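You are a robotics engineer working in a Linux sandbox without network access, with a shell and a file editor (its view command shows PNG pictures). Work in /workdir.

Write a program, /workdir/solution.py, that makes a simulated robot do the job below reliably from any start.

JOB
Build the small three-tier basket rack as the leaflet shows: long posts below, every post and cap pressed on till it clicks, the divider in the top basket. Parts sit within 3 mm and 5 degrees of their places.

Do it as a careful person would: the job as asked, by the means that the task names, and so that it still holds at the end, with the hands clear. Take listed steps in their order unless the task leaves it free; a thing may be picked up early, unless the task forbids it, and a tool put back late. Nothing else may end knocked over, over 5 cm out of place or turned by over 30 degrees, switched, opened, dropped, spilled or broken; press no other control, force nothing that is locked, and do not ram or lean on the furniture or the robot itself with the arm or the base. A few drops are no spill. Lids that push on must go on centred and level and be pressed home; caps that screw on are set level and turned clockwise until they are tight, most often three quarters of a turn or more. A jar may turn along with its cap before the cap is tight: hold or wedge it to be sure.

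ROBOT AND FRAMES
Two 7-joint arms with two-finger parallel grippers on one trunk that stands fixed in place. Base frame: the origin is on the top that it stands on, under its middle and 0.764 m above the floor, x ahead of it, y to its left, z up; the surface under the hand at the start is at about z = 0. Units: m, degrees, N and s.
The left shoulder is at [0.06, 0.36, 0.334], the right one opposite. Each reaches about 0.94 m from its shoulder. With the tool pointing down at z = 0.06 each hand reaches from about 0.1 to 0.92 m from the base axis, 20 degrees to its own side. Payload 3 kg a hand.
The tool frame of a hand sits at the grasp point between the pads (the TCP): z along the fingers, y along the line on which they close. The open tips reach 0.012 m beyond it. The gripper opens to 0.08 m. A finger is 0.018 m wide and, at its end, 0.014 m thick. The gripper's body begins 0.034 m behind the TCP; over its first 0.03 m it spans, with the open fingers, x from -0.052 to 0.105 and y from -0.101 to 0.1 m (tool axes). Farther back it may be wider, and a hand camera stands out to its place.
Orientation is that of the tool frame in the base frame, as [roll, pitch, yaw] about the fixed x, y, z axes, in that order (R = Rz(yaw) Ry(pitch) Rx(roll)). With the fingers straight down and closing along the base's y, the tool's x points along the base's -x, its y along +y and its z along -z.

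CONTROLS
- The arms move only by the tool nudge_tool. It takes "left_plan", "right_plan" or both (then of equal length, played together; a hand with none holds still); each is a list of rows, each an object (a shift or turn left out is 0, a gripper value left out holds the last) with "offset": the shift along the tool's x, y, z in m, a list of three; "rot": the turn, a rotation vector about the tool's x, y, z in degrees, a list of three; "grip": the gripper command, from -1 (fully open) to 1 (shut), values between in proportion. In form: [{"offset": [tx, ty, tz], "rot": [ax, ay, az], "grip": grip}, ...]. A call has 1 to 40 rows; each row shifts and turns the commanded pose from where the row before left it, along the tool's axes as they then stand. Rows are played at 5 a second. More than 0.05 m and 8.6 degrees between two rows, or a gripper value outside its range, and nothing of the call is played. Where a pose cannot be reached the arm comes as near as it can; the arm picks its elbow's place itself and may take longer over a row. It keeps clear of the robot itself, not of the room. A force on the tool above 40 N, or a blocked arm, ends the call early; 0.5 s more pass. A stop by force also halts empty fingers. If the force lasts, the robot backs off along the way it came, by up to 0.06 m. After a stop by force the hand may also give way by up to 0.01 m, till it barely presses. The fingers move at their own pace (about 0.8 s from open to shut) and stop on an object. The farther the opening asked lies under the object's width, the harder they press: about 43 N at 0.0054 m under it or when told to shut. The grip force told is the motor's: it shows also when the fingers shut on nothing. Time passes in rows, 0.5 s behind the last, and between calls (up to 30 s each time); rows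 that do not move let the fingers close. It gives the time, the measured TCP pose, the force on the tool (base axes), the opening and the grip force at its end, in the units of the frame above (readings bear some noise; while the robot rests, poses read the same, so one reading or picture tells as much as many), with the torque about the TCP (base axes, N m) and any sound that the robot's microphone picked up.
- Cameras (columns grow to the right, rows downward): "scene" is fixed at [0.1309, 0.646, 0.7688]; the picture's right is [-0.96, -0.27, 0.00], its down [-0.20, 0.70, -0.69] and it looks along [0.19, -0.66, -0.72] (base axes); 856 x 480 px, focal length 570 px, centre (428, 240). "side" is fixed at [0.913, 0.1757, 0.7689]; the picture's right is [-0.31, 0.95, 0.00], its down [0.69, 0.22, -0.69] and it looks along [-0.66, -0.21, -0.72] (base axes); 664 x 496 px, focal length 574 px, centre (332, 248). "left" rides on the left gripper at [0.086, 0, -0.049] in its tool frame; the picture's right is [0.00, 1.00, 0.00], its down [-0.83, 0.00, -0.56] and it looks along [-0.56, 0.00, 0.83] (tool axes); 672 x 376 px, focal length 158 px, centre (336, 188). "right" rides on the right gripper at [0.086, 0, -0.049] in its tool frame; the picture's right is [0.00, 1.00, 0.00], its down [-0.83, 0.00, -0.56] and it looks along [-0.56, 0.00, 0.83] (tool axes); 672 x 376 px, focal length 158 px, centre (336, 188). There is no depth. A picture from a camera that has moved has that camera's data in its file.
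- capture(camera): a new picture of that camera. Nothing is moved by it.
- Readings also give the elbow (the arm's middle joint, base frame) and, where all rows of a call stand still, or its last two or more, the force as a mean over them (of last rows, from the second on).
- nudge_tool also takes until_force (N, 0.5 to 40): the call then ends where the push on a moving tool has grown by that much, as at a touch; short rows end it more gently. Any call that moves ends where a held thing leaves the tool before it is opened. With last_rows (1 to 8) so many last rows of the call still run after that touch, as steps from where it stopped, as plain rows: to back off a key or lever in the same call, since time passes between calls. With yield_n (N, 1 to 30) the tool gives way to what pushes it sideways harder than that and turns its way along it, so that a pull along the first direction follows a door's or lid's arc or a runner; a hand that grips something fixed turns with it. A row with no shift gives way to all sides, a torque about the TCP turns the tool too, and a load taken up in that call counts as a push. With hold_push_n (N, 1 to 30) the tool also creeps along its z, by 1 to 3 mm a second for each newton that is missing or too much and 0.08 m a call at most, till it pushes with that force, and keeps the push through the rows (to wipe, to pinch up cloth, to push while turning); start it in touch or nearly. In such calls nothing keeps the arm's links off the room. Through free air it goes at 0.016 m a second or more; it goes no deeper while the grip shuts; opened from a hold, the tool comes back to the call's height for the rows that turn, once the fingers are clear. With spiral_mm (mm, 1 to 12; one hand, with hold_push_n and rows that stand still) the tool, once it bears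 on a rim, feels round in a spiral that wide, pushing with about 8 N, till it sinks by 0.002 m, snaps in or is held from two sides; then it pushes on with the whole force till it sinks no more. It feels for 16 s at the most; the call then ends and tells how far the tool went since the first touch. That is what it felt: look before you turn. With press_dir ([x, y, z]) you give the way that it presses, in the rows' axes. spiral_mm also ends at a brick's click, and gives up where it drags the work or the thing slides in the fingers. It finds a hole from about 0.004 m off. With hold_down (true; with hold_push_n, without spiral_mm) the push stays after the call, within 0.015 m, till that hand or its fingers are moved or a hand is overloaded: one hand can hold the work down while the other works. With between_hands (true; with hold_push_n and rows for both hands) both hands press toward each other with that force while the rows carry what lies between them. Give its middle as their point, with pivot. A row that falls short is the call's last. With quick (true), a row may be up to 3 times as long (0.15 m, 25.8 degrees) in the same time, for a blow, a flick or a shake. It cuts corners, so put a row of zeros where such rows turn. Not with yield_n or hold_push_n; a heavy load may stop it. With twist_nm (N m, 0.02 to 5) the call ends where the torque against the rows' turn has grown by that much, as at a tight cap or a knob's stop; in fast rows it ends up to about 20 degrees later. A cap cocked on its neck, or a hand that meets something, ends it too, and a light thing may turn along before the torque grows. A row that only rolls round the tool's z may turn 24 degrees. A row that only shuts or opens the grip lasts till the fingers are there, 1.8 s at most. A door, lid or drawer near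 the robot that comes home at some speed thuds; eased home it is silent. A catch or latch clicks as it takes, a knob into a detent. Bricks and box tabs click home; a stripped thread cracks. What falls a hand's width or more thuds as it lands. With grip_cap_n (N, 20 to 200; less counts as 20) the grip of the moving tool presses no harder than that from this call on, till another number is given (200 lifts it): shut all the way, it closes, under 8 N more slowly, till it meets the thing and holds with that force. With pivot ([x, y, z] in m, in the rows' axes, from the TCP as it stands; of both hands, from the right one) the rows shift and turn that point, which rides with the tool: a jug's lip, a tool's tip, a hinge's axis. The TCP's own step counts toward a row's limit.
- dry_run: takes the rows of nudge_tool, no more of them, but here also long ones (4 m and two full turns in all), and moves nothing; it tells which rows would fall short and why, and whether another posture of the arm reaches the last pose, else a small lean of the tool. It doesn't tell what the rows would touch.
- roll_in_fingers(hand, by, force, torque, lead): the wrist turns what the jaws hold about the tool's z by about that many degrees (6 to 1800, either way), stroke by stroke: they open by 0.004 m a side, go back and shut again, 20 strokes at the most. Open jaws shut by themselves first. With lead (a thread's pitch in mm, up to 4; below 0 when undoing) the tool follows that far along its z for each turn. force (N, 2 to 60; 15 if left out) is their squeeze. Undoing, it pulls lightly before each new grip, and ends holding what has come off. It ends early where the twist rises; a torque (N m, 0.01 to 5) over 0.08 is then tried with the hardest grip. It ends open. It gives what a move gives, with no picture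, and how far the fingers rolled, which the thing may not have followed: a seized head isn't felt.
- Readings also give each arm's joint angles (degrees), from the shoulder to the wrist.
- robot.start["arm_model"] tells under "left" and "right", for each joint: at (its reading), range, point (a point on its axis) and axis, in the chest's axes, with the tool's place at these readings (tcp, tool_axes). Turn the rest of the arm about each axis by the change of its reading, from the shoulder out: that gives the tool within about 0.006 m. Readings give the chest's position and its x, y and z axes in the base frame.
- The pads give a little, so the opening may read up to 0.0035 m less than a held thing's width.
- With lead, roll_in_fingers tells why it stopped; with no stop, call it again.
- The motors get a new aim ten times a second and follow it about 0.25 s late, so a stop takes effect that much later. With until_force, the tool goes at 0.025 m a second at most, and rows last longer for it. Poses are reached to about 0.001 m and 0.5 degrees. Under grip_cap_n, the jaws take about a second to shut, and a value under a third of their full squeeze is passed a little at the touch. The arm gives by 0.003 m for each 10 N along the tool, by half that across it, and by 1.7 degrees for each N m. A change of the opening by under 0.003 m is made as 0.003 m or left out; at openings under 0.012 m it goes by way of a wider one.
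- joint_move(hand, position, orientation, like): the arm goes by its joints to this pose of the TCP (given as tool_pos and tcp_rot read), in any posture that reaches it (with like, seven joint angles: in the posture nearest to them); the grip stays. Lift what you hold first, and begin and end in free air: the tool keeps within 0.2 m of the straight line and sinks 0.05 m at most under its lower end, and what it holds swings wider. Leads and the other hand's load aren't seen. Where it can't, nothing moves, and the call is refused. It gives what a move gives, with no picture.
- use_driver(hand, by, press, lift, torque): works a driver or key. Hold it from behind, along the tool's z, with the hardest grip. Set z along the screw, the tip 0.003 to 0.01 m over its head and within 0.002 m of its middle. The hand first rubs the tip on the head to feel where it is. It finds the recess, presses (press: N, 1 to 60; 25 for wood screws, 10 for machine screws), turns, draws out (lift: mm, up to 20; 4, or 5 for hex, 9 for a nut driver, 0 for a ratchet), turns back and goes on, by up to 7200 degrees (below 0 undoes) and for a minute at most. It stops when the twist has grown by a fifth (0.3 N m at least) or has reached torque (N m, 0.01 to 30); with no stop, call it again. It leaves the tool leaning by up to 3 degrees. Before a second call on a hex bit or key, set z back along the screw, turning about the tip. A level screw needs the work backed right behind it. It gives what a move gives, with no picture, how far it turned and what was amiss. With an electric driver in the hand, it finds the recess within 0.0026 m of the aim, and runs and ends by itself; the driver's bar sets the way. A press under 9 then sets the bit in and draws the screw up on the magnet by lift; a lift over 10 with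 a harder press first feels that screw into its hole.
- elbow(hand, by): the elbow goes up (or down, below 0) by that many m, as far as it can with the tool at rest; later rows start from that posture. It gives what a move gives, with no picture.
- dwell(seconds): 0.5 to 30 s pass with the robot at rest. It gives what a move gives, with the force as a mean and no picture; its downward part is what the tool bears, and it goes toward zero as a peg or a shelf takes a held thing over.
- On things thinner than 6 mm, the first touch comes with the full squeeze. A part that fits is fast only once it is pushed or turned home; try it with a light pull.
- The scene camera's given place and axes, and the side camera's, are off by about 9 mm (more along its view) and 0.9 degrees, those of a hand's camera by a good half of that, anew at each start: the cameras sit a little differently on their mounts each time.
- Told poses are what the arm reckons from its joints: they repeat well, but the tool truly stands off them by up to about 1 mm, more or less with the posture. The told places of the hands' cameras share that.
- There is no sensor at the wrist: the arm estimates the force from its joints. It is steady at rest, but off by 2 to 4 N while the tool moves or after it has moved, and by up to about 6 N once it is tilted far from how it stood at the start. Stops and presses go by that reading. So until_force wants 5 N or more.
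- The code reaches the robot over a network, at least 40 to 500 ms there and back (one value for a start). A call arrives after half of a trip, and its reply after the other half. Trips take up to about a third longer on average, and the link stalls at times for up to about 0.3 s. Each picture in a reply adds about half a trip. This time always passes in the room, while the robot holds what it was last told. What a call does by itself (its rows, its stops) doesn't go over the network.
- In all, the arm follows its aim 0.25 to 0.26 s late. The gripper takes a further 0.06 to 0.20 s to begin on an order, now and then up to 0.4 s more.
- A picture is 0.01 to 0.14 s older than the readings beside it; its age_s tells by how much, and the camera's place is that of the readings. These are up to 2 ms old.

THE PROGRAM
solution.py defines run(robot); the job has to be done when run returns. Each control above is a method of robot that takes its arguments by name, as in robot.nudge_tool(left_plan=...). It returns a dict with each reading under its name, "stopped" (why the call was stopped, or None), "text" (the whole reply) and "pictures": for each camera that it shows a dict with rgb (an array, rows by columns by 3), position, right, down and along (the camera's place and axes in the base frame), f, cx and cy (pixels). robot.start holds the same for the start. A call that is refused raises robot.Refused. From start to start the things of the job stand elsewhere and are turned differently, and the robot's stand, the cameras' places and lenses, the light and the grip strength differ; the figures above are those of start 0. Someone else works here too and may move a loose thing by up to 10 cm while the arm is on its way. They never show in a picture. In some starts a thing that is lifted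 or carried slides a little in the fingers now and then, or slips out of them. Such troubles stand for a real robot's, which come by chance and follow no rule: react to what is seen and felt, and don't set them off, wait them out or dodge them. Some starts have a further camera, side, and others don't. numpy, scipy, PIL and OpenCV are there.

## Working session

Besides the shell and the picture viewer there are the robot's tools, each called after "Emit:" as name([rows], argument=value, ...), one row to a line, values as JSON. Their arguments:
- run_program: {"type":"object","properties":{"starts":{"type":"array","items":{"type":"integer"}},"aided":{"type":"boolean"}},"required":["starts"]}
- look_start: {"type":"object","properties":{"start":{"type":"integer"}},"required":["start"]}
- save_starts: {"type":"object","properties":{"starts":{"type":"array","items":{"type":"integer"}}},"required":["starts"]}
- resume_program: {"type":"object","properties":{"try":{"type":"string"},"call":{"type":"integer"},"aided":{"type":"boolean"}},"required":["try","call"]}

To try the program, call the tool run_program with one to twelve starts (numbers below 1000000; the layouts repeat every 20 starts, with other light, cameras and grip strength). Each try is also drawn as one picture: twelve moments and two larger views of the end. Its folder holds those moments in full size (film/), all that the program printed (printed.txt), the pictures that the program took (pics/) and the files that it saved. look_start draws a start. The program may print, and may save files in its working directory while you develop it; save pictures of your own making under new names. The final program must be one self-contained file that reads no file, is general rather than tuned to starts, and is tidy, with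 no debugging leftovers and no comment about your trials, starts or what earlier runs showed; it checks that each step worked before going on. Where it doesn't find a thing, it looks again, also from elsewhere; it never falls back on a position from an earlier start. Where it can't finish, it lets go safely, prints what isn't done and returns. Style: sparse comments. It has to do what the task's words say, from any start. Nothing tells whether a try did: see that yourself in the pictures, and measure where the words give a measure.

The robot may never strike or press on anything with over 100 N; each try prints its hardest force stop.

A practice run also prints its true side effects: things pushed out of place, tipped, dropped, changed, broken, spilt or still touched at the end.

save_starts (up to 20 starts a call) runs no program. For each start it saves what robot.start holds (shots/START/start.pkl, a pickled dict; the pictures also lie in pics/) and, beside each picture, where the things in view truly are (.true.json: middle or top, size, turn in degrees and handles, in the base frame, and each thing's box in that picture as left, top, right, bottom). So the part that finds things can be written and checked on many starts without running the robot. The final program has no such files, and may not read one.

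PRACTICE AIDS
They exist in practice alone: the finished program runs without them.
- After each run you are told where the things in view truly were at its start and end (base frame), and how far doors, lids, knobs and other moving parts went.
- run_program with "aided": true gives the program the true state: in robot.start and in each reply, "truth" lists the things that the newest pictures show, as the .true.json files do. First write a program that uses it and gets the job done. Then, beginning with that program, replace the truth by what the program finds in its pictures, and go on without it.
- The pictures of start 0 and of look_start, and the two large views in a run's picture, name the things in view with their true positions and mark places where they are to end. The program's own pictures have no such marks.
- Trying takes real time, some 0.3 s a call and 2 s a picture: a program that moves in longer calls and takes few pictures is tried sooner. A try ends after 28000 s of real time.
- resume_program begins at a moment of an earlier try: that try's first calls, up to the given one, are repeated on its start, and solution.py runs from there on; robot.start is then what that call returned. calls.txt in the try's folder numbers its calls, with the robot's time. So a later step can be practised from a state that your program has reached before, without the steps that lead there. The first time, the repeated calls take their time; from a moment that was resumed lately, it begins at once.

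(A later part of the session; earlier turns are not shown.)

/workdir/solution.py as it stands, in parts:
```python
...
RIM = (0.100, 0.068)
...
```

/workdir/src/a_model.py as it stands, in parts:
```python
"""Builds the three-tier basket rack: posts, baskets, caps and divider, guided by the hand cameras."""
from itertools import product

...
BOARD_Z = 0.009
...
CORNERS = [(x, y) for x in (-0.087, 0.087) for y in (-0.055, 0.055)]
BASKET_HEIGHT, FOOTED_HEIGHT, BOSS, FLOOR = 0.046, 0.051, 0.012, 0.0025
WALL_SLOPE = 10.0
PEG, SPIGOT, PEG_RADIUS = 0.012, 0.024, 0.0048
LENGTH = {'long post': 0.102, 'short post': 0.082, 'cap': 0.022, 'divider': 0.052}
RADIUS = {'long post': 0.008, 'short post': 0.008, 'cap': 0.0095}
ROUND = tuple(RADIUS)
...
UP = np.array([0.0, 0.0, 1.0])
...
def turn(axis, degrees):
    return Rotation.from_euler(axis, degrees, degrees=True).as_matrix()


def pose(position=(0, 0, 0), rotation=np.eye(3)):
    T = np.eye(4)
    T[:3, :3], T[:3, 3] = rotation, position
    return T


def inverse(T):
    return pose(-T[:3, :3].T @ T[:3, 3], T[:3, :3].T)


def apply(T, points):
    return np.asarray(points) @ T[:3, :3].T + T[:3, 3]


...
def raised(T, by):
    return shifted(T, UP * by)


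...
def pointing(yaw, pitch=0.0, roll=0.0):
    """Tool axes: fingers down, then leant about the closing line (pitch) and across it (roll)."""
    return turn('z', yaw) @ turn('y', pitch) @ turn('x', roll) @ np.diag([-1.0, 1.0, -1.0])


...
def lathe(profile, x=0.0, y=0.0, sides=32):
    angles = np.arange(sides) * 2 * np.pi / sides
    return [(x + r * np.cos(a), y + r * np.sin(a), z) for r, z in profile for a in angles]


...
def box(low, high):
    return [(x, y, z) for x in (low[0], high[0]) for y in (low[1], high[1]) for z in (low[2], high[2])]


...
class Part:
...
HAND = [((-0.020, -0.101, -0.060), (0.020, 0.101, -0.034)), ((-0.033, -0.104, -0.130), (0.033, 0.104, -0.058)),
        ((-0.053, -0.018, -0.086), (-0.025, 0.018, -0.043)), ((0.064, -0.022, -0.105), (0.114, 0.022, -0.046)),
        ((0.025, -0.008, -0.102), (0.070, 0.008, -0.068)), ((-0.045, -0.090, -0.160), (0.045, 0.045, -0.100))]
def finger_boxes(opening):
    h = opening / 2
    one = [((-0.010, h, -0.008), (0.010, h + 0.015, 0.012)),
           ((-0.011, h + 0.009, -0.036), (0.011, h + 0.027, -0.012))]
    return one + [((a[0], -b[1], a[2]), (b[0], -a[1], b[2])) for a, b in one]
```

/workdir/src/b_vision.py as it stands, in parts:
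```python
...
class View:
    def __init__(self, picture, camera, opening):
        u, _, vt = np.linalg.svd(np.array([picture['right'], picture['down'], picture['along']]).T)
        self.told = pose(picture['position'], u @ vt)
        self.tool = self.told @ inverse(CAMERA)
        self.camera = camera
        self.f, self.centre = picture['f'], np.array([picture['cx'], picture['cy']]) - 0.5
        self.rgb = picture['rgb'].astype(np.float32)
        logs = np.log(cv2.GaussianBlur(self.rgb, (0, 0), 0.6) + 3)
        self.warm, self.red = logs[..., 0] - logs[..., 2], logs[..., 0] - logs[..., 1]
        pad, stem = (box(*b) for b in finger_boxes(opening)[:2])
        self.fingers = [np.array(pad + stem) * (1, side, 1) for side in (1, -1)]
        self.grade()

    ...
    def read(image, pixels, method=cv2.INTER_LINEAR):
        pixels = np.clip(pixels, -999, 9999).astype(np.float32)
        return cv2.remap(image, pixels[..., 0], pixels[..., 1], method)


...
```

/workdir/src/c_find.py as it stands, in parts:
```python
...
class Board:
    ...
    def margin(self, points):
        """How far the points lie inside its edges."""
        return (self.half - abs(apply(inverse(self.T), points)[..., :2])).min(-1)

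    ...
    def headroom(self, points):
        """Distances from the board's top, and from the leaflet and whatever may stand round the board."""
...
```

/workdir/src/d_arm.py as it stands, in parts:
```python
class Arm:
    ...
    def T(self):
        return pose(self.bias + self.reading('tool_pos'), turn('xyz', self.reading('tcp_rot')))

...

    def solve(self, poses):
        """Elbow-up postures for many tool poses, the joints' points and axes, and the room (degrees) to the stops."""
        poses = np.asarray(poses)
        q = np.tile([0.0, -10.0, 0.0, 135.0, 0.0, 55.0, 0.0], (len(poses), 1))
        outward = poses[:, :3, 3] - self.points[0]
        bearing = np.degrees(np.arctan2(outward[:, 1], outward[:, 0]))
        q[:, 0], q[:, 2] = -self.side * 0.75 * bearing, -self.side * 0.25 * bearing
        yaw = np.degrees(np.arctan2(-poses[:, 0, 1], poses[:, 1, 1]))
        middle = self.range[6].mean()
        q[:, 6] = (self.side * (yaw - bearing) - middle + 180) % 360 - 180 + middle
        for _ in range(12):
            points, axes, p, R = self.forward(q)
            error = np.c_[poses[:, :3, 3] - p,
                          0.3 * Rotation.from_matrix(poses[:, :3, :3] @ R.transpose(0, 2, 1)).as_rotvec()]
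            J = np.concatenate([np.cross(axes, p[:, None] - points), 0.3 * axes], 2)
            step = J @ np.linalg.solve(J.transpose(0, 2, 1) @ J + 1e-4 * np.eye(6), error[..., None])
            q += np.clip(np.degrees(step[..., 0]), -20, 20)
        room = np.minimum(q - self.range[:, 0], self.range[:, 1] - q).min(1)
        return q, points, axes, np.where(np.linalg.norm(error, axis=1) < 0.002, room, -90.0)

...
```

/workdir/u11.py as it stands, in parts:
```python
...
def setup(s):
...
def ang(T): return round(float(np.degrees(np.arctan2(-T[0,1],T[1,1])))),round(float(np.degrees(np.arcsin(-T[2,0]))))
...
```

View /workdir/v/m.png

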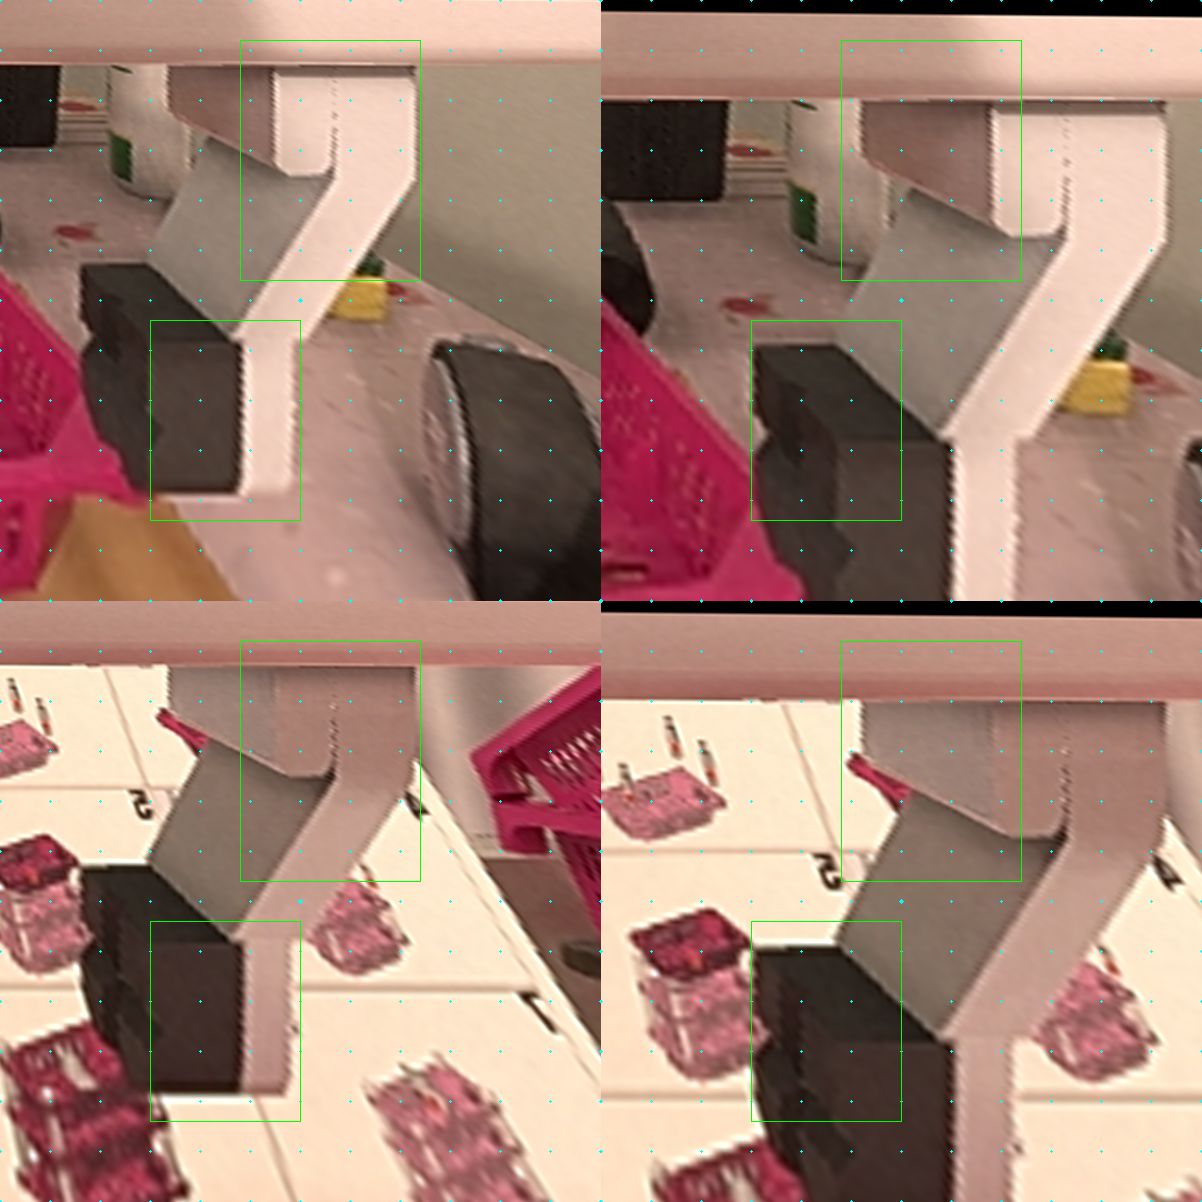

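```bash
cd /workdir && python3 - <<'EOF'
s=open('src/a_model.py').read()
a=s.index("    one = [((-0.010, h"); b=s.index("    return one +")
s=s[:a]+"""    one = [((-0.0095, h, -0.007), (0.0095, h + 0.0145, 0.012)), ((-0.010, h + 0.009, -0.015), (0.010, h + 0.021, -0.007)),
           ((-0.011, h + 0.011, -0.036), (0.011, h + 0.027, -0.015))]
"""+s[b:]
open('src/a_model.py','w').write(s)
s=open('src/b_vision.py').read()
s=s.replace("""        pad, stem = (box(*b) for b in finger_boxes(opening)[:2])
        self.fingers = [np.array(pad + stem) * (1, side, 1) for side in (1, -1)]
""","""        self.fingers = np.array([box(*b) for b in finger_boxes(opening)]).reshape(2, -1, 3)
""")
open('src/b_vision.py','w').write(s)
EOF
cat > src/e_plan.py <<'EOF'

OPENING = {'long post': 0.032, 'short post': 0.032, 'cap': 0.027, 'basket': 0.030, 'divider': 0.016}
EASY = 2.0


def places():
    """The leaflet's steps: each kind with its places, as seen from the footed basket."""
    steps, z = [], 0.0
    for post in ('long post', 'short post'):
        steps.append((post, [pose((*c, z)) for c in CORNERS]))
        z += LENGTH[post] - SPIGOT + BOSS
        steps.append(('basket', [pose((0, 0, z))]))
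    steps.append(('cap', [pose((*c, z)) for c in CORNERS]))
    return steps + [('divider', [pose((0, 0, z - BASKET_HEIGHT + FLOOR), turn('z', 90))])]


def spins(kind):
    """The turns about its own axis that leave a part as it was."""
    return [pose(rotation=turn('z', yaw)) for yaw in range(0, 360, 10 if kind in ROUND else 180)]


def grasps(kind, light=False):
    """Tool poses in the part's axes, each with its drawback. Light ones will carry a cap but not press it."""
    if kind == 'basket':
        return [(pose((x, 0.0635, 0.001), turn('x', -WALL_SLOPE) @ pointing(yaw, pitch)), abs(x) * 20 + abs(pitch) / 10)
                for x in (0, -0.025, 0.025) for yaw in (0, 180) for pitch in (0, -15, 15)]
    if kind == 'divider':
        return [(pose((x, 0, 0.052 - abs(x) / 2.5), pointing(0, pitch)), abs(x) * 30 + abs(pitch) / 30)
                for x in (0, -0.03, 0.03) for pitch in range(-40, 41, 5)]
    pitches = (0, -10, 10, -20, 20, -30, 30, -45, 45, -60, 60)
    if kind != 'cap':
        return [(pose((0, 0, LENGTH[kind] - 0.028), pointing(0, pitch)), abs(pitch) / 20) for pitch in pitches]
    ways = product((0.0025, 0.006, 0.009), pitches[:6], (0, -12, 12)) if light else product([0.0025], pitches, [0])
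    return [(pose((0, 0, tips + np.radians(abs(pitch)) * 0.009 + 0.012 * np.cos(np.radians(pitch))),
                  pointing(0, pitch, roll)), abs(pitch) / 20 + abs(roll) / 8 + (tips - 0.0025) * 100)
            for tips, pitch, roll in ways]


def centred(kind, hold):
    """Where the shutting jaws bring a part that lies so in the tool's axes."""
    if kind == 'basket':
        return hold
    axis = hold[:3, 2] * (1, 0, 1) if kind in ROUND else np.array([0, np.sign(hold[1, 1]), 0])
    swing = Rotation.align_vectors([axis], [hold[:3, 2 if kind in ROUND else 1]])[0].as_matrix()
    touched = hold[:3, 3] - hold[:3, 2] * (hold[:3, 2] @ (hold[:3, 3] - UP * 0.004))
    return pose(touched * (1, 0, 1) + swing @ (hold[:3, 3] - touched), swing @ hold[:3, :3])


def gap_to_boxes(points, boxes):
    low, high = np.array(boxes).transpose(1, 0, 2)[:, :, None]
    outside = np.maximum(np.maximum(low - points, points - high), 0)
    return np.sqrt((outside ** 2).sum(2).min(initial=1.0))


def pinch(gap, least, ample):
    """0 with ample room, 1 with the least that will do, inf with less."""
    return np.where(gap < least, np.inf, np.clip((ample - gap) / (ample - least), 0, 1) ** 2)


class Room:
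    """What an arm has to keep clear of: the parts, the board and what stands round it."""

    def __init__(self, board, parts):
        self.board = board
        self.points = np.vstack([apply(p.T, p.shape.skin) for p in parts] + [board.top[:1]])
        self.tree = cKDTree(self.points)

    def wrist_gap(self, balls):
        gaps = self.tree.query(balls, distance_upper_bound=0.12)[0]
        return np.minimum(gaps, self.board.headroom(balls)[1]).min(1) - 0.054

    def arm_strain(self, arm, poses, seed=None):
        _, joints, axes, room = arm.solve(poses, seed)
        wrist, heel = joints[:, 4], poses[:, :3, 3] - 0.207 * poses[:, :3, 2]
        balls = [wrist + (joints[:, 3] - wrist) * s for s in (0, 0.15, 0.3, 0.5)]
        balls += [wrist + axes[:, 5] * 0.035, (wrist + heel) / 2, heel, joints[:, 6]]
        # The arm picks its own elbow, so the wrist may end up on any side of the tool.
        ring = np.array(lathe([(0.088, -0.207)], sides=10)) @ poses[:, :3, :3].transpose(0, 2, 1) + poses[:, None, :3, 3]
        return (pinch(room, 4, 30) + pinch(self.wrist_gap(np.stack(balls, 1)), 0.006, 0.04)
                + np.clip(1 - self.wrist_gap(ring) / 0.01, 0, 2.5))

    def hand_strain(self, poses, opening, load=None, spare=0.0):
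        pieces = [(finger_boxes(opening), 0.001, 0.012), (HAND, 0.003, 0.02)] + ([([load], 0.0, 0.01)] if load else [])
        cost = np.zeros(len(poses))
        for boxes, least, ample in pieces:
            corners = np.vstack([box(*b) for b in boxes]) @ poses[:, :3, :3].transpose(0, 2, 1) + poses[:, None, :3, 3]
            height, around = self.board.headroom(corners)
            cost += pinch(height.min(1) - spare, least, 2 * least + 1e-4) + pinch(around.min(1) - spare, least, ample)
        for i in np.flatnonzero(np.isfinite(cost)):
            local = apply(inverse(poses[i]), self.points)
            for boxes, least, ample in pieces:
                low, high = np.min(boxes, (0, 1)) - ample - spare, np.max(boxes, (0, 1)) + ample + spare
                near = local[((local > low) & (local < high)).all(1)]
                cost[i] += pinch(gap_to_boxes(near, boxes) - spare, least, ample)
        return cost

    def strain(self, arm, poses, opening, load=None, spare=0.0):
        """How tight each tool pose is, for room and for reach; inf where it will not do."""
        poses = np.asarray(poses)
        cost = self.hand_strain(poses, opening, load, spare)
        open_ = np.isfinite(cost)
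        if open_.any():
            cost[open_] += self.arm_strain(arm, poses[open_])
        return cost

    def easiest(self, arm, poses, opening, extra=0.0):
        """The easiest of the poses that the tool can come straight down to: (strain, index)."""
        extra = np.broadcast_to(extra, len(poses))
        cost, checked = self.strain(arm, poses, opening) + extra, set()
        while np.isfinite(cost.min()) and cost.argmin() not in checked:
            i = cost.argmin()
            shaft = [raised(poses[i], h) for h in np.arange(0, max(0.28 - poses[i][2, 3], 0.05), 0.02)]
            cost[i] = self.strain(arm, shaft, opening).max() + extra[i]
            checked.add(i)
        return cost.min(), cost.argmin()


Move = namedtuple('Move', 'cost arm part grasp target')


class World:
    """What is known of the parts, and the moves that this allows."""

    def __init__(self, arms):
        self.arms, self.board = arms, None
        self.rack, self.loose, self.to_do = [], [], places()

    @property
    def parts(self):
        return self.rack + self.loose

    def room(self, without=None, steps=0):
        """The room as it is, or as it will be so many steps on."""
        built = [Part(kind, self.rack[0].T @ T) for kind, Ts in self.to_do[:steps] for T in Ts if kind != 'cap']
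        kinds = [kind for kind, _ in self.to_do]
        gone = set(kinds[:steps]) - set(kinds[steps:])
        return Room(self.board, built + [p for p in self.parts if p is not without and p.kind not in gone])

    @staticmethod
    def take(room, arm, part, choices):
        """The easiest of these grasps, in any spin: (strain, grasp)."""
        turned = [(spin @ grasp, drawback) for grasp, drawback in choices for spin in spins(part.kind)]
        poses = [part.T @ grasp for grasp, _ in turned]
        slant = np.array([abs(T[2, 1]) - abs(grasp[2, 1]) for T, (grasp, _) in zip(poses, turned)])
        extra = np.array([drawback for _, drawback in turned]) + (np.maximum(slant, 0) / 0.15) ** 2
        cost, i = room.easiest(arm, poses, OPENING[part.kind], extra)
        return cost, turned[i][0]

    @staticmethod
    def put(room, arm, kind, targets, grasp):
        """The easiest way to bring a part so held to one of the targets: (strain, target's index, spin)."""
        choices = list(product(range(len(targets)), spins(kind)))
        cost, i = room.easiest(arm, [targets[k] @ spin @ grasp for k, spin in choices], OPENING[kind])
        return (cost, *choices[i])

    def next_move(self, last_arm):
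        """The easiest way to bring a part of the present step to one of its open places."""
        kind, slots = self.to_do[0]
        targets, moves = [self.rack[0].T @ T for T in slots], []
        for arm, part in product(self.arms, [p for p in self.loose if p.kind == kind]):
            room = self.room(part)
            # What stands close to the rack only gets harder to reach, so it goes first.
            bias = 0.4 * (arm is not last_arm) + 8 * np.linalg.norm((part.middle - self.rack[0].middle)[:2])
            for choice in sorted(grasps(kind), key=lambda g: g[1]):
                if bias + choice[1] < min([m.cost for m in moves], default=np.inf):
                    cost, grasp = self.take(room, arm, part, [choice])
                    if np.isfinite(cost):
                        more, k, _ = self.put(room, arm, kind, targets, grasp)
                        moves.append(Move(bias + cost + more, arm, part, grasp, k))
        return min((m for m in moves if np.isfinite(m.cost)), key=lambda m: m.cost, default=None)

    def reach(self, part, steps, light=False):
        """How hard a part will be to take so many steps on: (strain, grasp, arm)."""
        room = self.room(part, steps)
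        return min(((*self.take(room, arm, part, grasps(part.kind, light)), arm) for arm in self.arms), key=lambda w: w[0])

    def clearing_move(self):
        """A move that takes a cap away from where the growing rack would shut it in."""
        left = [kind for kind, _ in self.to_do].index('cap') if len(self.to_do) > 1 else 0
        moves = []
        for cap in (p for p in self.loose if p.kind == 'cap'):
            finally_ = self.reach(cap, left)[0]
            if finally_ > (EASY if left else 99):
                cost, grasp, arm = self.reach(cap, 0, light=True)
                if np.isfinite(cost) and (left <= 2 or self.reach(cap, 2 if left == 4 else 1, light=True)[0] > cost + 0.5):
                    more, spot = self.free_spot(arm, cap, grasp, left)
                    if more < finally_ + 1 and np.isfinite(more):
                        moves.append(Move(cost + more, arm, cap, grasp, spot))
        return min(moves, key=lambda m: m.cost, default=None)

    def free_spot(self, arm, part, grasp, steps):
        """Where on the board a part can be stood now and be taken again so many steps on: (strain, pose)."""
        now, later = self.room(part), self.room(part, steps)
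        cells = GRID[::10, ::10].reshape(-1, 3) + UP * BOARD_Z
        gap = cKDTree(now.points[:, :2]).query(cells[:, :2])[0]
        cells = cells[(self.board.margin(cells) > 0.02) & (gap > 0.028)]
        held, best = inverse(centred(part.kind, inverse(grasp))), (np.inf, None)
        upright = grasps(part.kind)[:5]
        away = np.minimum(np.linalg.norm(cells - self.rack[0].middle, axis=1), 0.27)
        for cell in cells[np.argsort(np.linalg.norm(cells - part.middle, axis=1) - 6 * away)][:120]:
            cost = self.put(now, arm, part.kind, [pose(cell)], held)[0]
            if cost < best[0]:
                again = min(self.take(later, a, Part(part.kind, pose(cell)), upright)[0] for a in self.arms)
                if again < EASY and cost + again < best[0]:
                    best = cost + again, pose(cell)
            if best[0] < 1.0:
                break
        return best
EOF
python3 - <<'EOF'
s=open('/workdir/src/a_model.py').read()
s=s.replace("from itertools","from collections import namedtuple\nfrom itertools")
open('/workdir/src/a_model.py','w').write(s)
s=open('/workdir/src/d_arm.py').read()
s=s.replace("def solve(self, poses):","def solve(self, poses, seed=None):")
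s=s.replace("""        for _ in range(12):""","""        if seed is not None:
            q[:] = seed
        for _ in range(12):""")
open('/workdir/src/d_arm.py','w').write(s)
EOF
cat > u14.py <<'EOF'
from u11 import *
for s in map(int,sys.argv[1:]):
    arms,P,F,b=setup(s); t=time.time(); out=[]
    W=World(arms); W.board=b; W.rack=[F]; W.loose=[p for p in P if p is not F]; last=None
    while W.to_do:
        kind,slots=W.to_do[0]
        if len(slots) in (4,) or kind=='basket':
          for _ in range(6):
            m=W.clearing_move()
            if not m: break
            out.append(f'[cap {(m.part.T[:2,3]*1000).round().astype(int)}>{(m.target[:2,3]*1000).round().astype(int)} {m.arm.name[0]}{m.cost:.1f}]'); m.part.T=m.target; last=m.arm
        m=W.next_move(last)
        if not m:
            out.append(f'FAIL {kind} {[(p.T[:2,3]*1000).round() for p in W.loose if p.kind==kind]}'); W.to_do.pop(0); continue
        c=m.cost-8*np.linalg.norm((m.part.middle-F.middle)[:2])
        out.append(f'{kind[0]}{m.arm.name[0].upper()}{c:.1f}'+(f'/{ang(m.part.T@m.grasp)[1]}' if ang(m.part.T@m.grasp)[1] else '')); last=m.arm
        m.part.T=F.T@slots.pop(m.target); W.loose.remove(m.part); W.rack.append(m.part)
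        if not slots: W.to_do.pop(0)
    print(s,round(time.time()-t),' '.join(out),flush=True)
EOF
export OMP_NUM_THREADS=1 OPENBLAS_NUM_THREADS=1; (timeout 560 python3 u14.py $(seq 0 9) > v/a.txt &  timeout 560 python3 u14.py $(seq 10 19) > v/b.txt; wait); cat v/a.txt v/b.txt
```

```text
0 35 [cap [430 -87]>[ 420 -220] r2.1] lR0.0 lR0.0 lR0.1 lR0.6 bR0.2 [cap [479 107]>[480 240] l0.8] [cap [505 167]>[440 260] l2.0] sL0.1 sL0.1 sL1.1/20 sL0.9 bL0.3 cL1.0 cL1.0 cR1.5 cR1.8/20 dL2.6/10
1 40 [cap [422  45]>[420 200] l2.1] [cap [482 -66]>[ 200 -340] l3.0] lR0.4 lR0.1 lR0.5 lR1.4/-10 bR0.4 [cap [467  56]>[480 160] l0.5] [cap [511  78]>[460 200] l2.2] sL0.1 sL0.2 sL0.0 sL1.1/20 bR1.1 cR1.2/-10 cL1.2 cL1.0 cL1.4 dL2.1/10
2 65 [cap [410 -96]>[ 420 -140] l2.6] [cap [414  38]>[ 300 -220] l3.2] lR0.4 lR0.0 lR0.2 lR0.7 [cap [296 181]>[240 280] r2.6] bR0.1 [cap [ 471 -103]>[ 460 -220] r2.8] sL0.5 sL0.1 sL1.1/20 sL0.9 bL2.7/-15 cL1.3/-10 cR1.3 cR1.9/20 cR1.9/-20 dL2.5/10
3 65 [cap [423 -68]>[ 420 -240] l4.2] lR0.4 lR0.0 lR0.1 lR0.6 bR0.2 [cap [467  91]>[460 240] l2.0] [cap [507 124]>[480 280] l2.3] [cap [468   8]>[440 280] r3.4] sL0.5 sL0.1 sL1.1/20 sL0.9 bL0.3 cL1.2 cL1.1 cL1.1 cR1.5 dL2.6/10
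4 54 [cap [430  41]>[440 260] l2.4] [cap [405   5]>[340 320] r2.7] lR0.0 lR0.0 lR0.1 lR0.6 bR0.1 [cap [497 141]>[480 240] l1.6] [cap [510   0]>[ 420 -240] l4.2] sL0.1 sL0.1 sL1.1/20 sL0.9 bL0.3 cL1.0 cL1.0 cR1.5 cR1.3/-10 dL2.6/10
5 52 [cap [425  16]>[440 260] r2.3] [cap [471  21]>[440 140] l3.5] [cap [441 -67]>[ 420 -240] l3.5] lR0.4 lR0.0 lR0.1 lR0.6 bR0.2 sL0.5 sL0.1 sL1.1/20 sL0.9 bL0.3 cL1.0 cL1.2/-10 cR2.0/-20 cL2.8/20 dL2.2/10
6 58 lR0.4 lR0.0 lR0.1 lR0.6 [cap [407  25]>[300 300] r2.6] bR0.1 [cap [513 177]>[480 240] r2.1] [cap [494  30]>[440 260] l5.2] sL0.1 sL0.1 sL1.1/20 sL0.9 bL0.3 [cap [476 -73]>[ 460 -200] l6.8] cL1.0 cL1.0 cR1.2 cR1.5/-20 dL2.6/10
7 58 [cap [433  23]>[420 180] l2.2] [cap [401 -78]>[ 200 -320] l4.2] [cap [ 450 -147]>[ 420 -300] l4.9] lR0.4 lR0.1 lR0.5 lR1.5/10 bR0.4 sL0.5 sL0.2 sL1.1/20 sL0.0 bL0.4 cL1.0 cR1.7 cR3.3/-45 cL2.8/-20 dL2.0/10
8 69 [cap [413 -86]>[ 420 -240] l2.5] lR0.4 lR0.0 lR0.1 lR0.6 [cap [472  47]>[300 300] r1.3] [cap [421  10]>[ 400 -280] l2.7] bR0.6 [cap [489 -92]>[480 240] r2.8] sL0.5 sL0.1 sL1.1/20 sL0.9 bL0.3 cL1.0 cL1.2/-10 cL1.1/-10 cR1.6/-10 dL2.6/10
10 26 [cap [430  27]>[420 280] r2.4] lR0.0 lR0.0 lR0.1 lR0.6 bR0.2 [cap [472 101]>[480 240] l1.0] sL0.1 sL0.1 sL1.2/20 sL0.9 bL1.1 cL1.0 cL1.2 cR2.7/20 cL3.1/10 dL2.2/10
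11 92 [cap [476  94]>[420 180] r1.7] [cap [ 307 -114]>[ 300 -260] l5.4] lR0.4 lR0.0 lR0.1 lR0.6 [cap [412  41]>[280 300] r2.3] bR0.1 [cap [460 -71]>[480 240] l3.0] sL0.1 sL0.1 sL1.1/20 sL0.9 bL0.3 cL0.9 cL1.5/20 cL1.1/-10 cR1.7/-10 dL2.7/10
12 44 [cap [488 -88]>[440 200] r3.0] lR0.0 lR0.0 lR0.1 lR0.6 bR0.3 [cap [514 185]>[480 240] r2.2] sL0.5 sL0.1 sL1.1/20 sL0.9 bL0.7 cL1.3/-10 cL1.0 cL2.1/20 cR2.4/20 dL2.6/10
13 31 [cap [408 -60]>[ 320 -360] l4.5] lR0.4 lR0.1 lR0.5 lR1.6/20 bR0.5 [cap [499  53]>[480 140] l1.5] sL0.1 sL0.2 sL1.1/20 sL0.0 bL0.5 cL1.0 cL2.4/20 cL2.2/-20 cR2.5/10 dL2.4/10
14 54 [cap [430 -88]>[420 260] r2.4] [cap [484   6]>[ 200 -280] l5.1] [cap [ 509 -146]>[ 420 -220] l6.6] lR0.4 lR0.0 lR0.1 lR0.6 bR0.1 [cap [ 503 -109]>[480 240] l3.2] sL0.1 sL0.1 sL1.1/20 sL1.0 bL0.3 cL1.0 cL1.2 cR1.5 cL1.6/10 dL2.3/10
15 32 [cap [410  65]>[ 340 -240] l1.8] [cap [473  -7]>[ 460 -200] l3.9] lR0.4 lR0.0 lR0.2 lR0.7 bR0.2 [cap [473 121]>[480 220] l1.1] sL0.1 sL0.1 sL1.1/20 sL0.9 bL0.9 cL1.1/-10 cL1.7/20 cL1.1 cR1.2 dL2.8/10
16 53 lR0.4 lR0.1 lR0.6 lR1.5/-10 [cap [257 130]>[260 240] r2.3] bR0.0 [cap [433  68]>[440 180] l1.0] [cap [459 -10]>[400 200] r3.1] [cap [ 461 -200]>[440 240] l3.1] sL0.1 sL0.1 sL1.1/20 sL0.6 bL0.2 cL1.2 cL1.1 cR1.5/-10 cR1.3 dL2.5/10
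17 50 [cap [416 -15]>[420 180] r1.8] lR0.0 lR0.1 lR0.6 lR1.6/20 [cap [473 -64]>[300 200] r1.2] bR0.4 [cap [461  32]>[480 140] l0.7] [cap [ 508 -168]>[ 420 -300] l5.2] sL0.1 sL0.2 sL1.1/20 sL0.0 bL0.5 cL1.0 cL1.0 cR1.5/10 cR1.4/-10 dL2.3/10
18 80 [cap [442 174]>[420 320] r2.1] [cap [415  86]>[ 220 -220] l2.3] [cap [486  86]>[ 380 -100] r2.5] [cap [420 -26]>[420 -80] r4.1] lR0.0 lR0.0 lR0.0 lR0.3 bR0.0 sL0.5 sL0.1 sL1.1/20 sL1.3/-10 bR0.7 cR1.9/20 cR1.8/20 cL1.2 cL2.1/-20 dL2.3/10
19 86 [cap [412 -97]>[ 420 -220] l2.4] [cap [429  21]>[420 280] r2.5] [cap [302 146]>[420 320] r3.9] lR0.0 lR0.0 lR0.1 lR0.6 bR0.1 sL0.5 sL0.1 sL1.1/20 sL0.9 bL0.3 cL1.2 cL1.4/-10 cR1.9/-20 cR1.6/-10 dL2.6/10
```

```bash
cd /workdir && python3 - <<'EOF'
s=open('src/e_plan.py').read()
a=s.index("    def reach(self, part")
s=s[:a]+'''    def reach(self, part, steps, light):
        """How hard a part will be to take so many steps on: (strain, grasp, arm)."""
        room = self.room(part, steps)
        return min(((*self.take(room, arm, part, grasps(part.kind, light)), arm) for arm in self.arms), key=lambda w: w[0])

    def clearing_move(self):
        """A move that takes a cap away from where the growing rack would shut it in."""
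        kinds = [kind for kind, _ in self.to_do]
        if 'cap' not in kinds:
            return None
        # There is most free board, and the rack is still low, just before the short posts go on.
        last, roomy = kinds.index('cap'), max(kinds.index('cap') - 2, 0)
        ways = []
        for cap in (p for p in self.loose if p.kind == 'cap'):
            in_the_end = self.reach(cap, last, False)[0]
            if in_the_end > (EASY if last else 99):
                cost, grasp, arm = self.reach(cap, 0, True)
                later = self.reach(cap, roomy, True)[0] if roomy else in_the_end
                if cost + 0.7 < later or (not roomy and np.isfinite(cost)):
                    ways.append((Move(cost, arm, cap, grasp, None), later))
        for move, later in sorted(ways, key=lambda w: w[0].cost):
            more, spot = self.free_spot(move, roomy or last, light=roomy > 0)
            if more < later:
                return move._replace(target=spot)
        return None

    def free_spot(self, move, steps, light):
        """Where on the board a part can be stood now and be taken again so many steps on: (strain, pose)."""
        part, now, later = move.part, self.room(move.part), self.room(move.part, steps)
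        cells = GRID[::10, ::10].reshape(-1, 3) + UP * BOARD_Z
        free = (self.board.margin(cells) > 0.018) & (cKDTree(now.points[:, :2]).query(cells[:, :2])[0] > 0.026)
        for basket in (p for p in self.parts if p.shape.pink):
            free &= (abs(apply(inverse(basket.T), cells)[:, :2]) > RIM).any(1)
        cells = cells[free]
        held, best = inverse(centred(part.kind, inverse(move.grasp))), (np.inf, None)
        choices = [g for g in grasps(part.kind, light) if g[1] < 1.2]
        away = np.minimum(np.linalg.norm(cells - self.rack[0].middle, axis=1), 0.27)
        for rank, i in enumerate(np.argsort(np.linalg.norm(cells - part.middle, axis=1) - 6 * away)):
            cost = self.put(now, move.arm, part.kind, [pose(cells[i])], held)[0]
            if cost < best[0]:
                again = min(self.take(later, arm, Part(part.kind, pose(cells[i])), choices)[0] for arm in self.arms)
                if max(cost, again) < best[0] and (light or again < EASY):
                    best = max(cost, again), pose(cells[i])
            if best[0] < 1.1 + rank / 80:
                break
        return best
'''
open('src/e_plan.py','w').write(s)
EOF
export OMP_NUM_THREADS=1 OPENBLAS_NUM_THREADS=1; (timeout 575 python3 u14.py $(seq 0 9) > v/a.txt &  timeout 575 python3 u14.py $(seq 10 19) > v/b.txt; wait); cat v/a.txt v/b.txt | sed -E 's/ l[RL][0-9.]+(\/-?[0-9]+)?//g; s/ s[RL][0-9.]+(\/-?[0-9]+)?//g; s/ +/ /g'
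```

```text
0 48 [cap [430 -87]>[440 120] r1.2] bR0.2 [cap [479 107]>[480 240] l0.4] [cap [440 120]>[440 260] l0.9] [cap [505 167]>[480 300] l1.4] bL0.3 cL1.0 cL1.0 cR2.2/20 cL2.1 dL2.2/10
1 33 [cap [482 -66]>[ 200 -340] l0.9] [cap [422 45]>[480 20] l1.2] bR0.4 [cap [467 56]>[480 160] l0.3] [cap [480 20]>[440 180] l0.8] [cap [511 78]>[480 220] l1.9] bR1.1 cL1.3 cL1.0 cL1.0 cL1.4 dL2.1/10
2 44 [cap [410 -96]>[ 420 -340] l0.7] [cap [414 38]>[ 300 -220] l0.9] [cap [296 181]>[240 280] r1.8] bR0.1 [cap [ 471 -103]>[480 220] r1.9] bL2.7/-15 cL1.3/-10 cL1.0 cR1.7/10 cR1.6/-10 dL2.5/10
3 87 [cap [467 91]>[460 100] l0.6] [cap [468 8]>[200 160] r0.9] [cap [423 -68]>[460 -80] l3.4] [cap [200 160]>[200 280] r1.2] bR0.2 [cap [460 100]>[480 240] r1.5] [cap [507 124]>[440 260] l1.9] [cap [460 -80]>[480 280] l2.2] bL0.3 cL1.0 cR1.7/10 cL2.3/10 cL1.7 dL2.2/10
4 36 [cap [405 5]>[340 300] r1.3] [cap [430 41]>[ 220 -220] l1.2] bR0.1 [cap [497 141]>[480 240] l1.2] [cap [510 0]>[440 260] l3.2] bL0.3 cL1.0 cL1.0 cL1.7/-10 cR1.6/-10 dL2.6/10
5 46 [cap [471 21]>[480 120] l0.6] [cap [425 16]>[320 320] r1.6] [cap [441 -67]>[ 220 -220] l2.5] bR0.2 [cap [480 120]>[480 240] l0.4] bL0.3 cL1.0 cL1.6/-10 cR2.0/-20 cR1.3/-10 dL2.6/10
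6 59 [cap [407 25]>[480 120] l0.9] [cap [494 30]>[460 60] l1.4] [cap [460 60]>[300 300] r0.4] bR0.1 [cap [480 120]>[480 240] r0.4] [cap [513 177]>[440 260] r1.9] bL0.3 [cap [476 -73]>[ 480 -200] l6.2] cL1.0 cL1.0 cR1.3 cR1.5/-20 dL2.6/10
7 39 [cap [433 23]>[480 60] l1.1] [cap [401 -78]>[480 20] l1.7] [cap [ 450 -147]>[ 200 -320] l3.9] bR0.4 [cap [480 60]>[480 140] r1.4] [cap [480 20]>[460 180] r1.1] bL0.4 cL0.8 cL1.1 cL2.4/10 cR3.7/-45 dL2.4/10
8 93 [cap [472 47]>[480 120] r0.5] [cap [421 10]>[460 60] l1.2] [cap [413 -86]>[440 120] l1.7] [cap [460 60]>[300 300] r0.4] bR0.2 [cap [480 120]>[480 240] r0.4] [cap [440 120]>[440 260] r0.9] [cap [489 -92]>[480 280] r2.4] bL0.3 cL1.0 cR1.6/-10 cL2.3/10 cL1.7 dL2.2/10
9 61 [cap [449 103]>[480 120] l1.0] [cap [ 333 -106]>[ 220 -220] l2.3] [cap [300 179]>[240 280] r1.8] bR0.1 [cap [480 120]>[480 240] r0.4] [cap [439 -79]>[440 260] l2.0] bR3.8/-15 cR1.2/-10 cL1.4 cL1.0 cL1.7/-10 dL2.2/10
10 39 [cap [430 27]>[480 140] r1.5] [cap [472 101]>[480 100] l1.3] bR0.2 [cap [480 100]>[480 240] l1.0] [cap [480 140]>[440 260] l0.2] bL1.1 cL1.0 cL1.0 cR2.7/20 cL3.1/10 dL2.2/10
11 54 [cap [476 94]>[440 200] r0.5] [cap [412 41]>[480 140] r1.1] [cap [ 307 -114]>[480 100] l3.9] bR0.1 [cap [480 100]>[480 240] r1.0] [cap [480 140]>[440 260] r0.3] [cap [460 -71]>[480 280] l2.7] bL0.3 cL1.0 cL1.7/-20 cL1.8 cL1.7 dL2.3/10
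12 25 bR0.3 [cap [514 185]>[480 240] r1.9] [cap [488 -88]>[440 260] r2.6] bL0.7 cL1.0 cL1.0 cL2.1/20 cR2.4/20 dL2.6/10
13 22 [cap [408 -60]>[ 320 -360] l1.1] bR0.5 [cap [499 53]>[480 140] l1.3] bL0.5 cL1.0 cL2.4/20 cL2.2/-20 cR2.5/10 dL2.4/10
14 46 [cap [430 -88]>[480 140] r1.2] [cap [484 6]>[480 100] l2.6] [cap [ 509 -146]>[440 -80] l5.6] bR0.1 [cap [480 140]>[480 240] l1.3] [cap [480 100]>[440 260] l0.9] [cap [440 -80]>[400 280] r2.0] [cap [ 503 -109]>[480 280] l2.7] bL0.3 cL1.0 cL1.4/10 cL2.0/10 cL1.8/10 dL2.3/10
15 30 [cap [410 65]>[ 340 -240] l0.8] [cap [473 -7]>[ 320 -280] l3.3] bR0.2 [cap [473 121]>[480 220] l0.3] bL0.9 cL1.1/-10 cL1.7/20 cL1.1 cL1.6/-10 dL2.4/10
16 35 [cap [257 130]>[260 240] r1.8] bR0.0 [cap [433 68]>[440 180] l0.2] [cap [ 461 -200]>[400 200] l2.4] [cap [459 -10]>[360 220] r2.6] bL0.2 cL1.2 cL1.1 cR1.5/-10 cR1.3/-10 dL2.5/10
17 47 [cap [473 -64]>[480 0] r0.6] [cap [416 -15]>[ 440 -180] r1.2] bR0.4 [cap [461 32]>[480 140] l0.2] [cap [480 0]>[440 160] r1.1] [cap [ 440 -180]>[ 200 -360] l1.8] [cap [ 508 -168]>[480 180] l4.2] bL0.5 cL0.8 cL1.2 cL1.8/10 cL1.1 dL1.9/10
18 51 [cap [486 86]>[480 180] r0.9] [cap [415 86]>[ 220 -220] l1.3] [cap [420 -26]>[420 -80] r1.5] bR0.0 [cap [480 180]>[480 280] r0.4] [cap [442 174]>[440 320] r0.9] bR0.7 cR1.7/20 cL1.4 cL1.3/-10 cL1.9/-10 dL2.3/10
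19 74 [cap [412 -97]>[480 140] l1.3] [cap [429 21]>[480 100] r1.5] [cap [302 146]>[440 120] r2.7] bR0.1 [cap [480 100]>[480 240] l1.0] [cap [480 140]>[440 260] l0.2] [cap [440 120]>[400 280] r0.9] bL0.3 cL1.0 cL1.0 cL1.4/-10 cR1.9/-20 dL2.6/10
```

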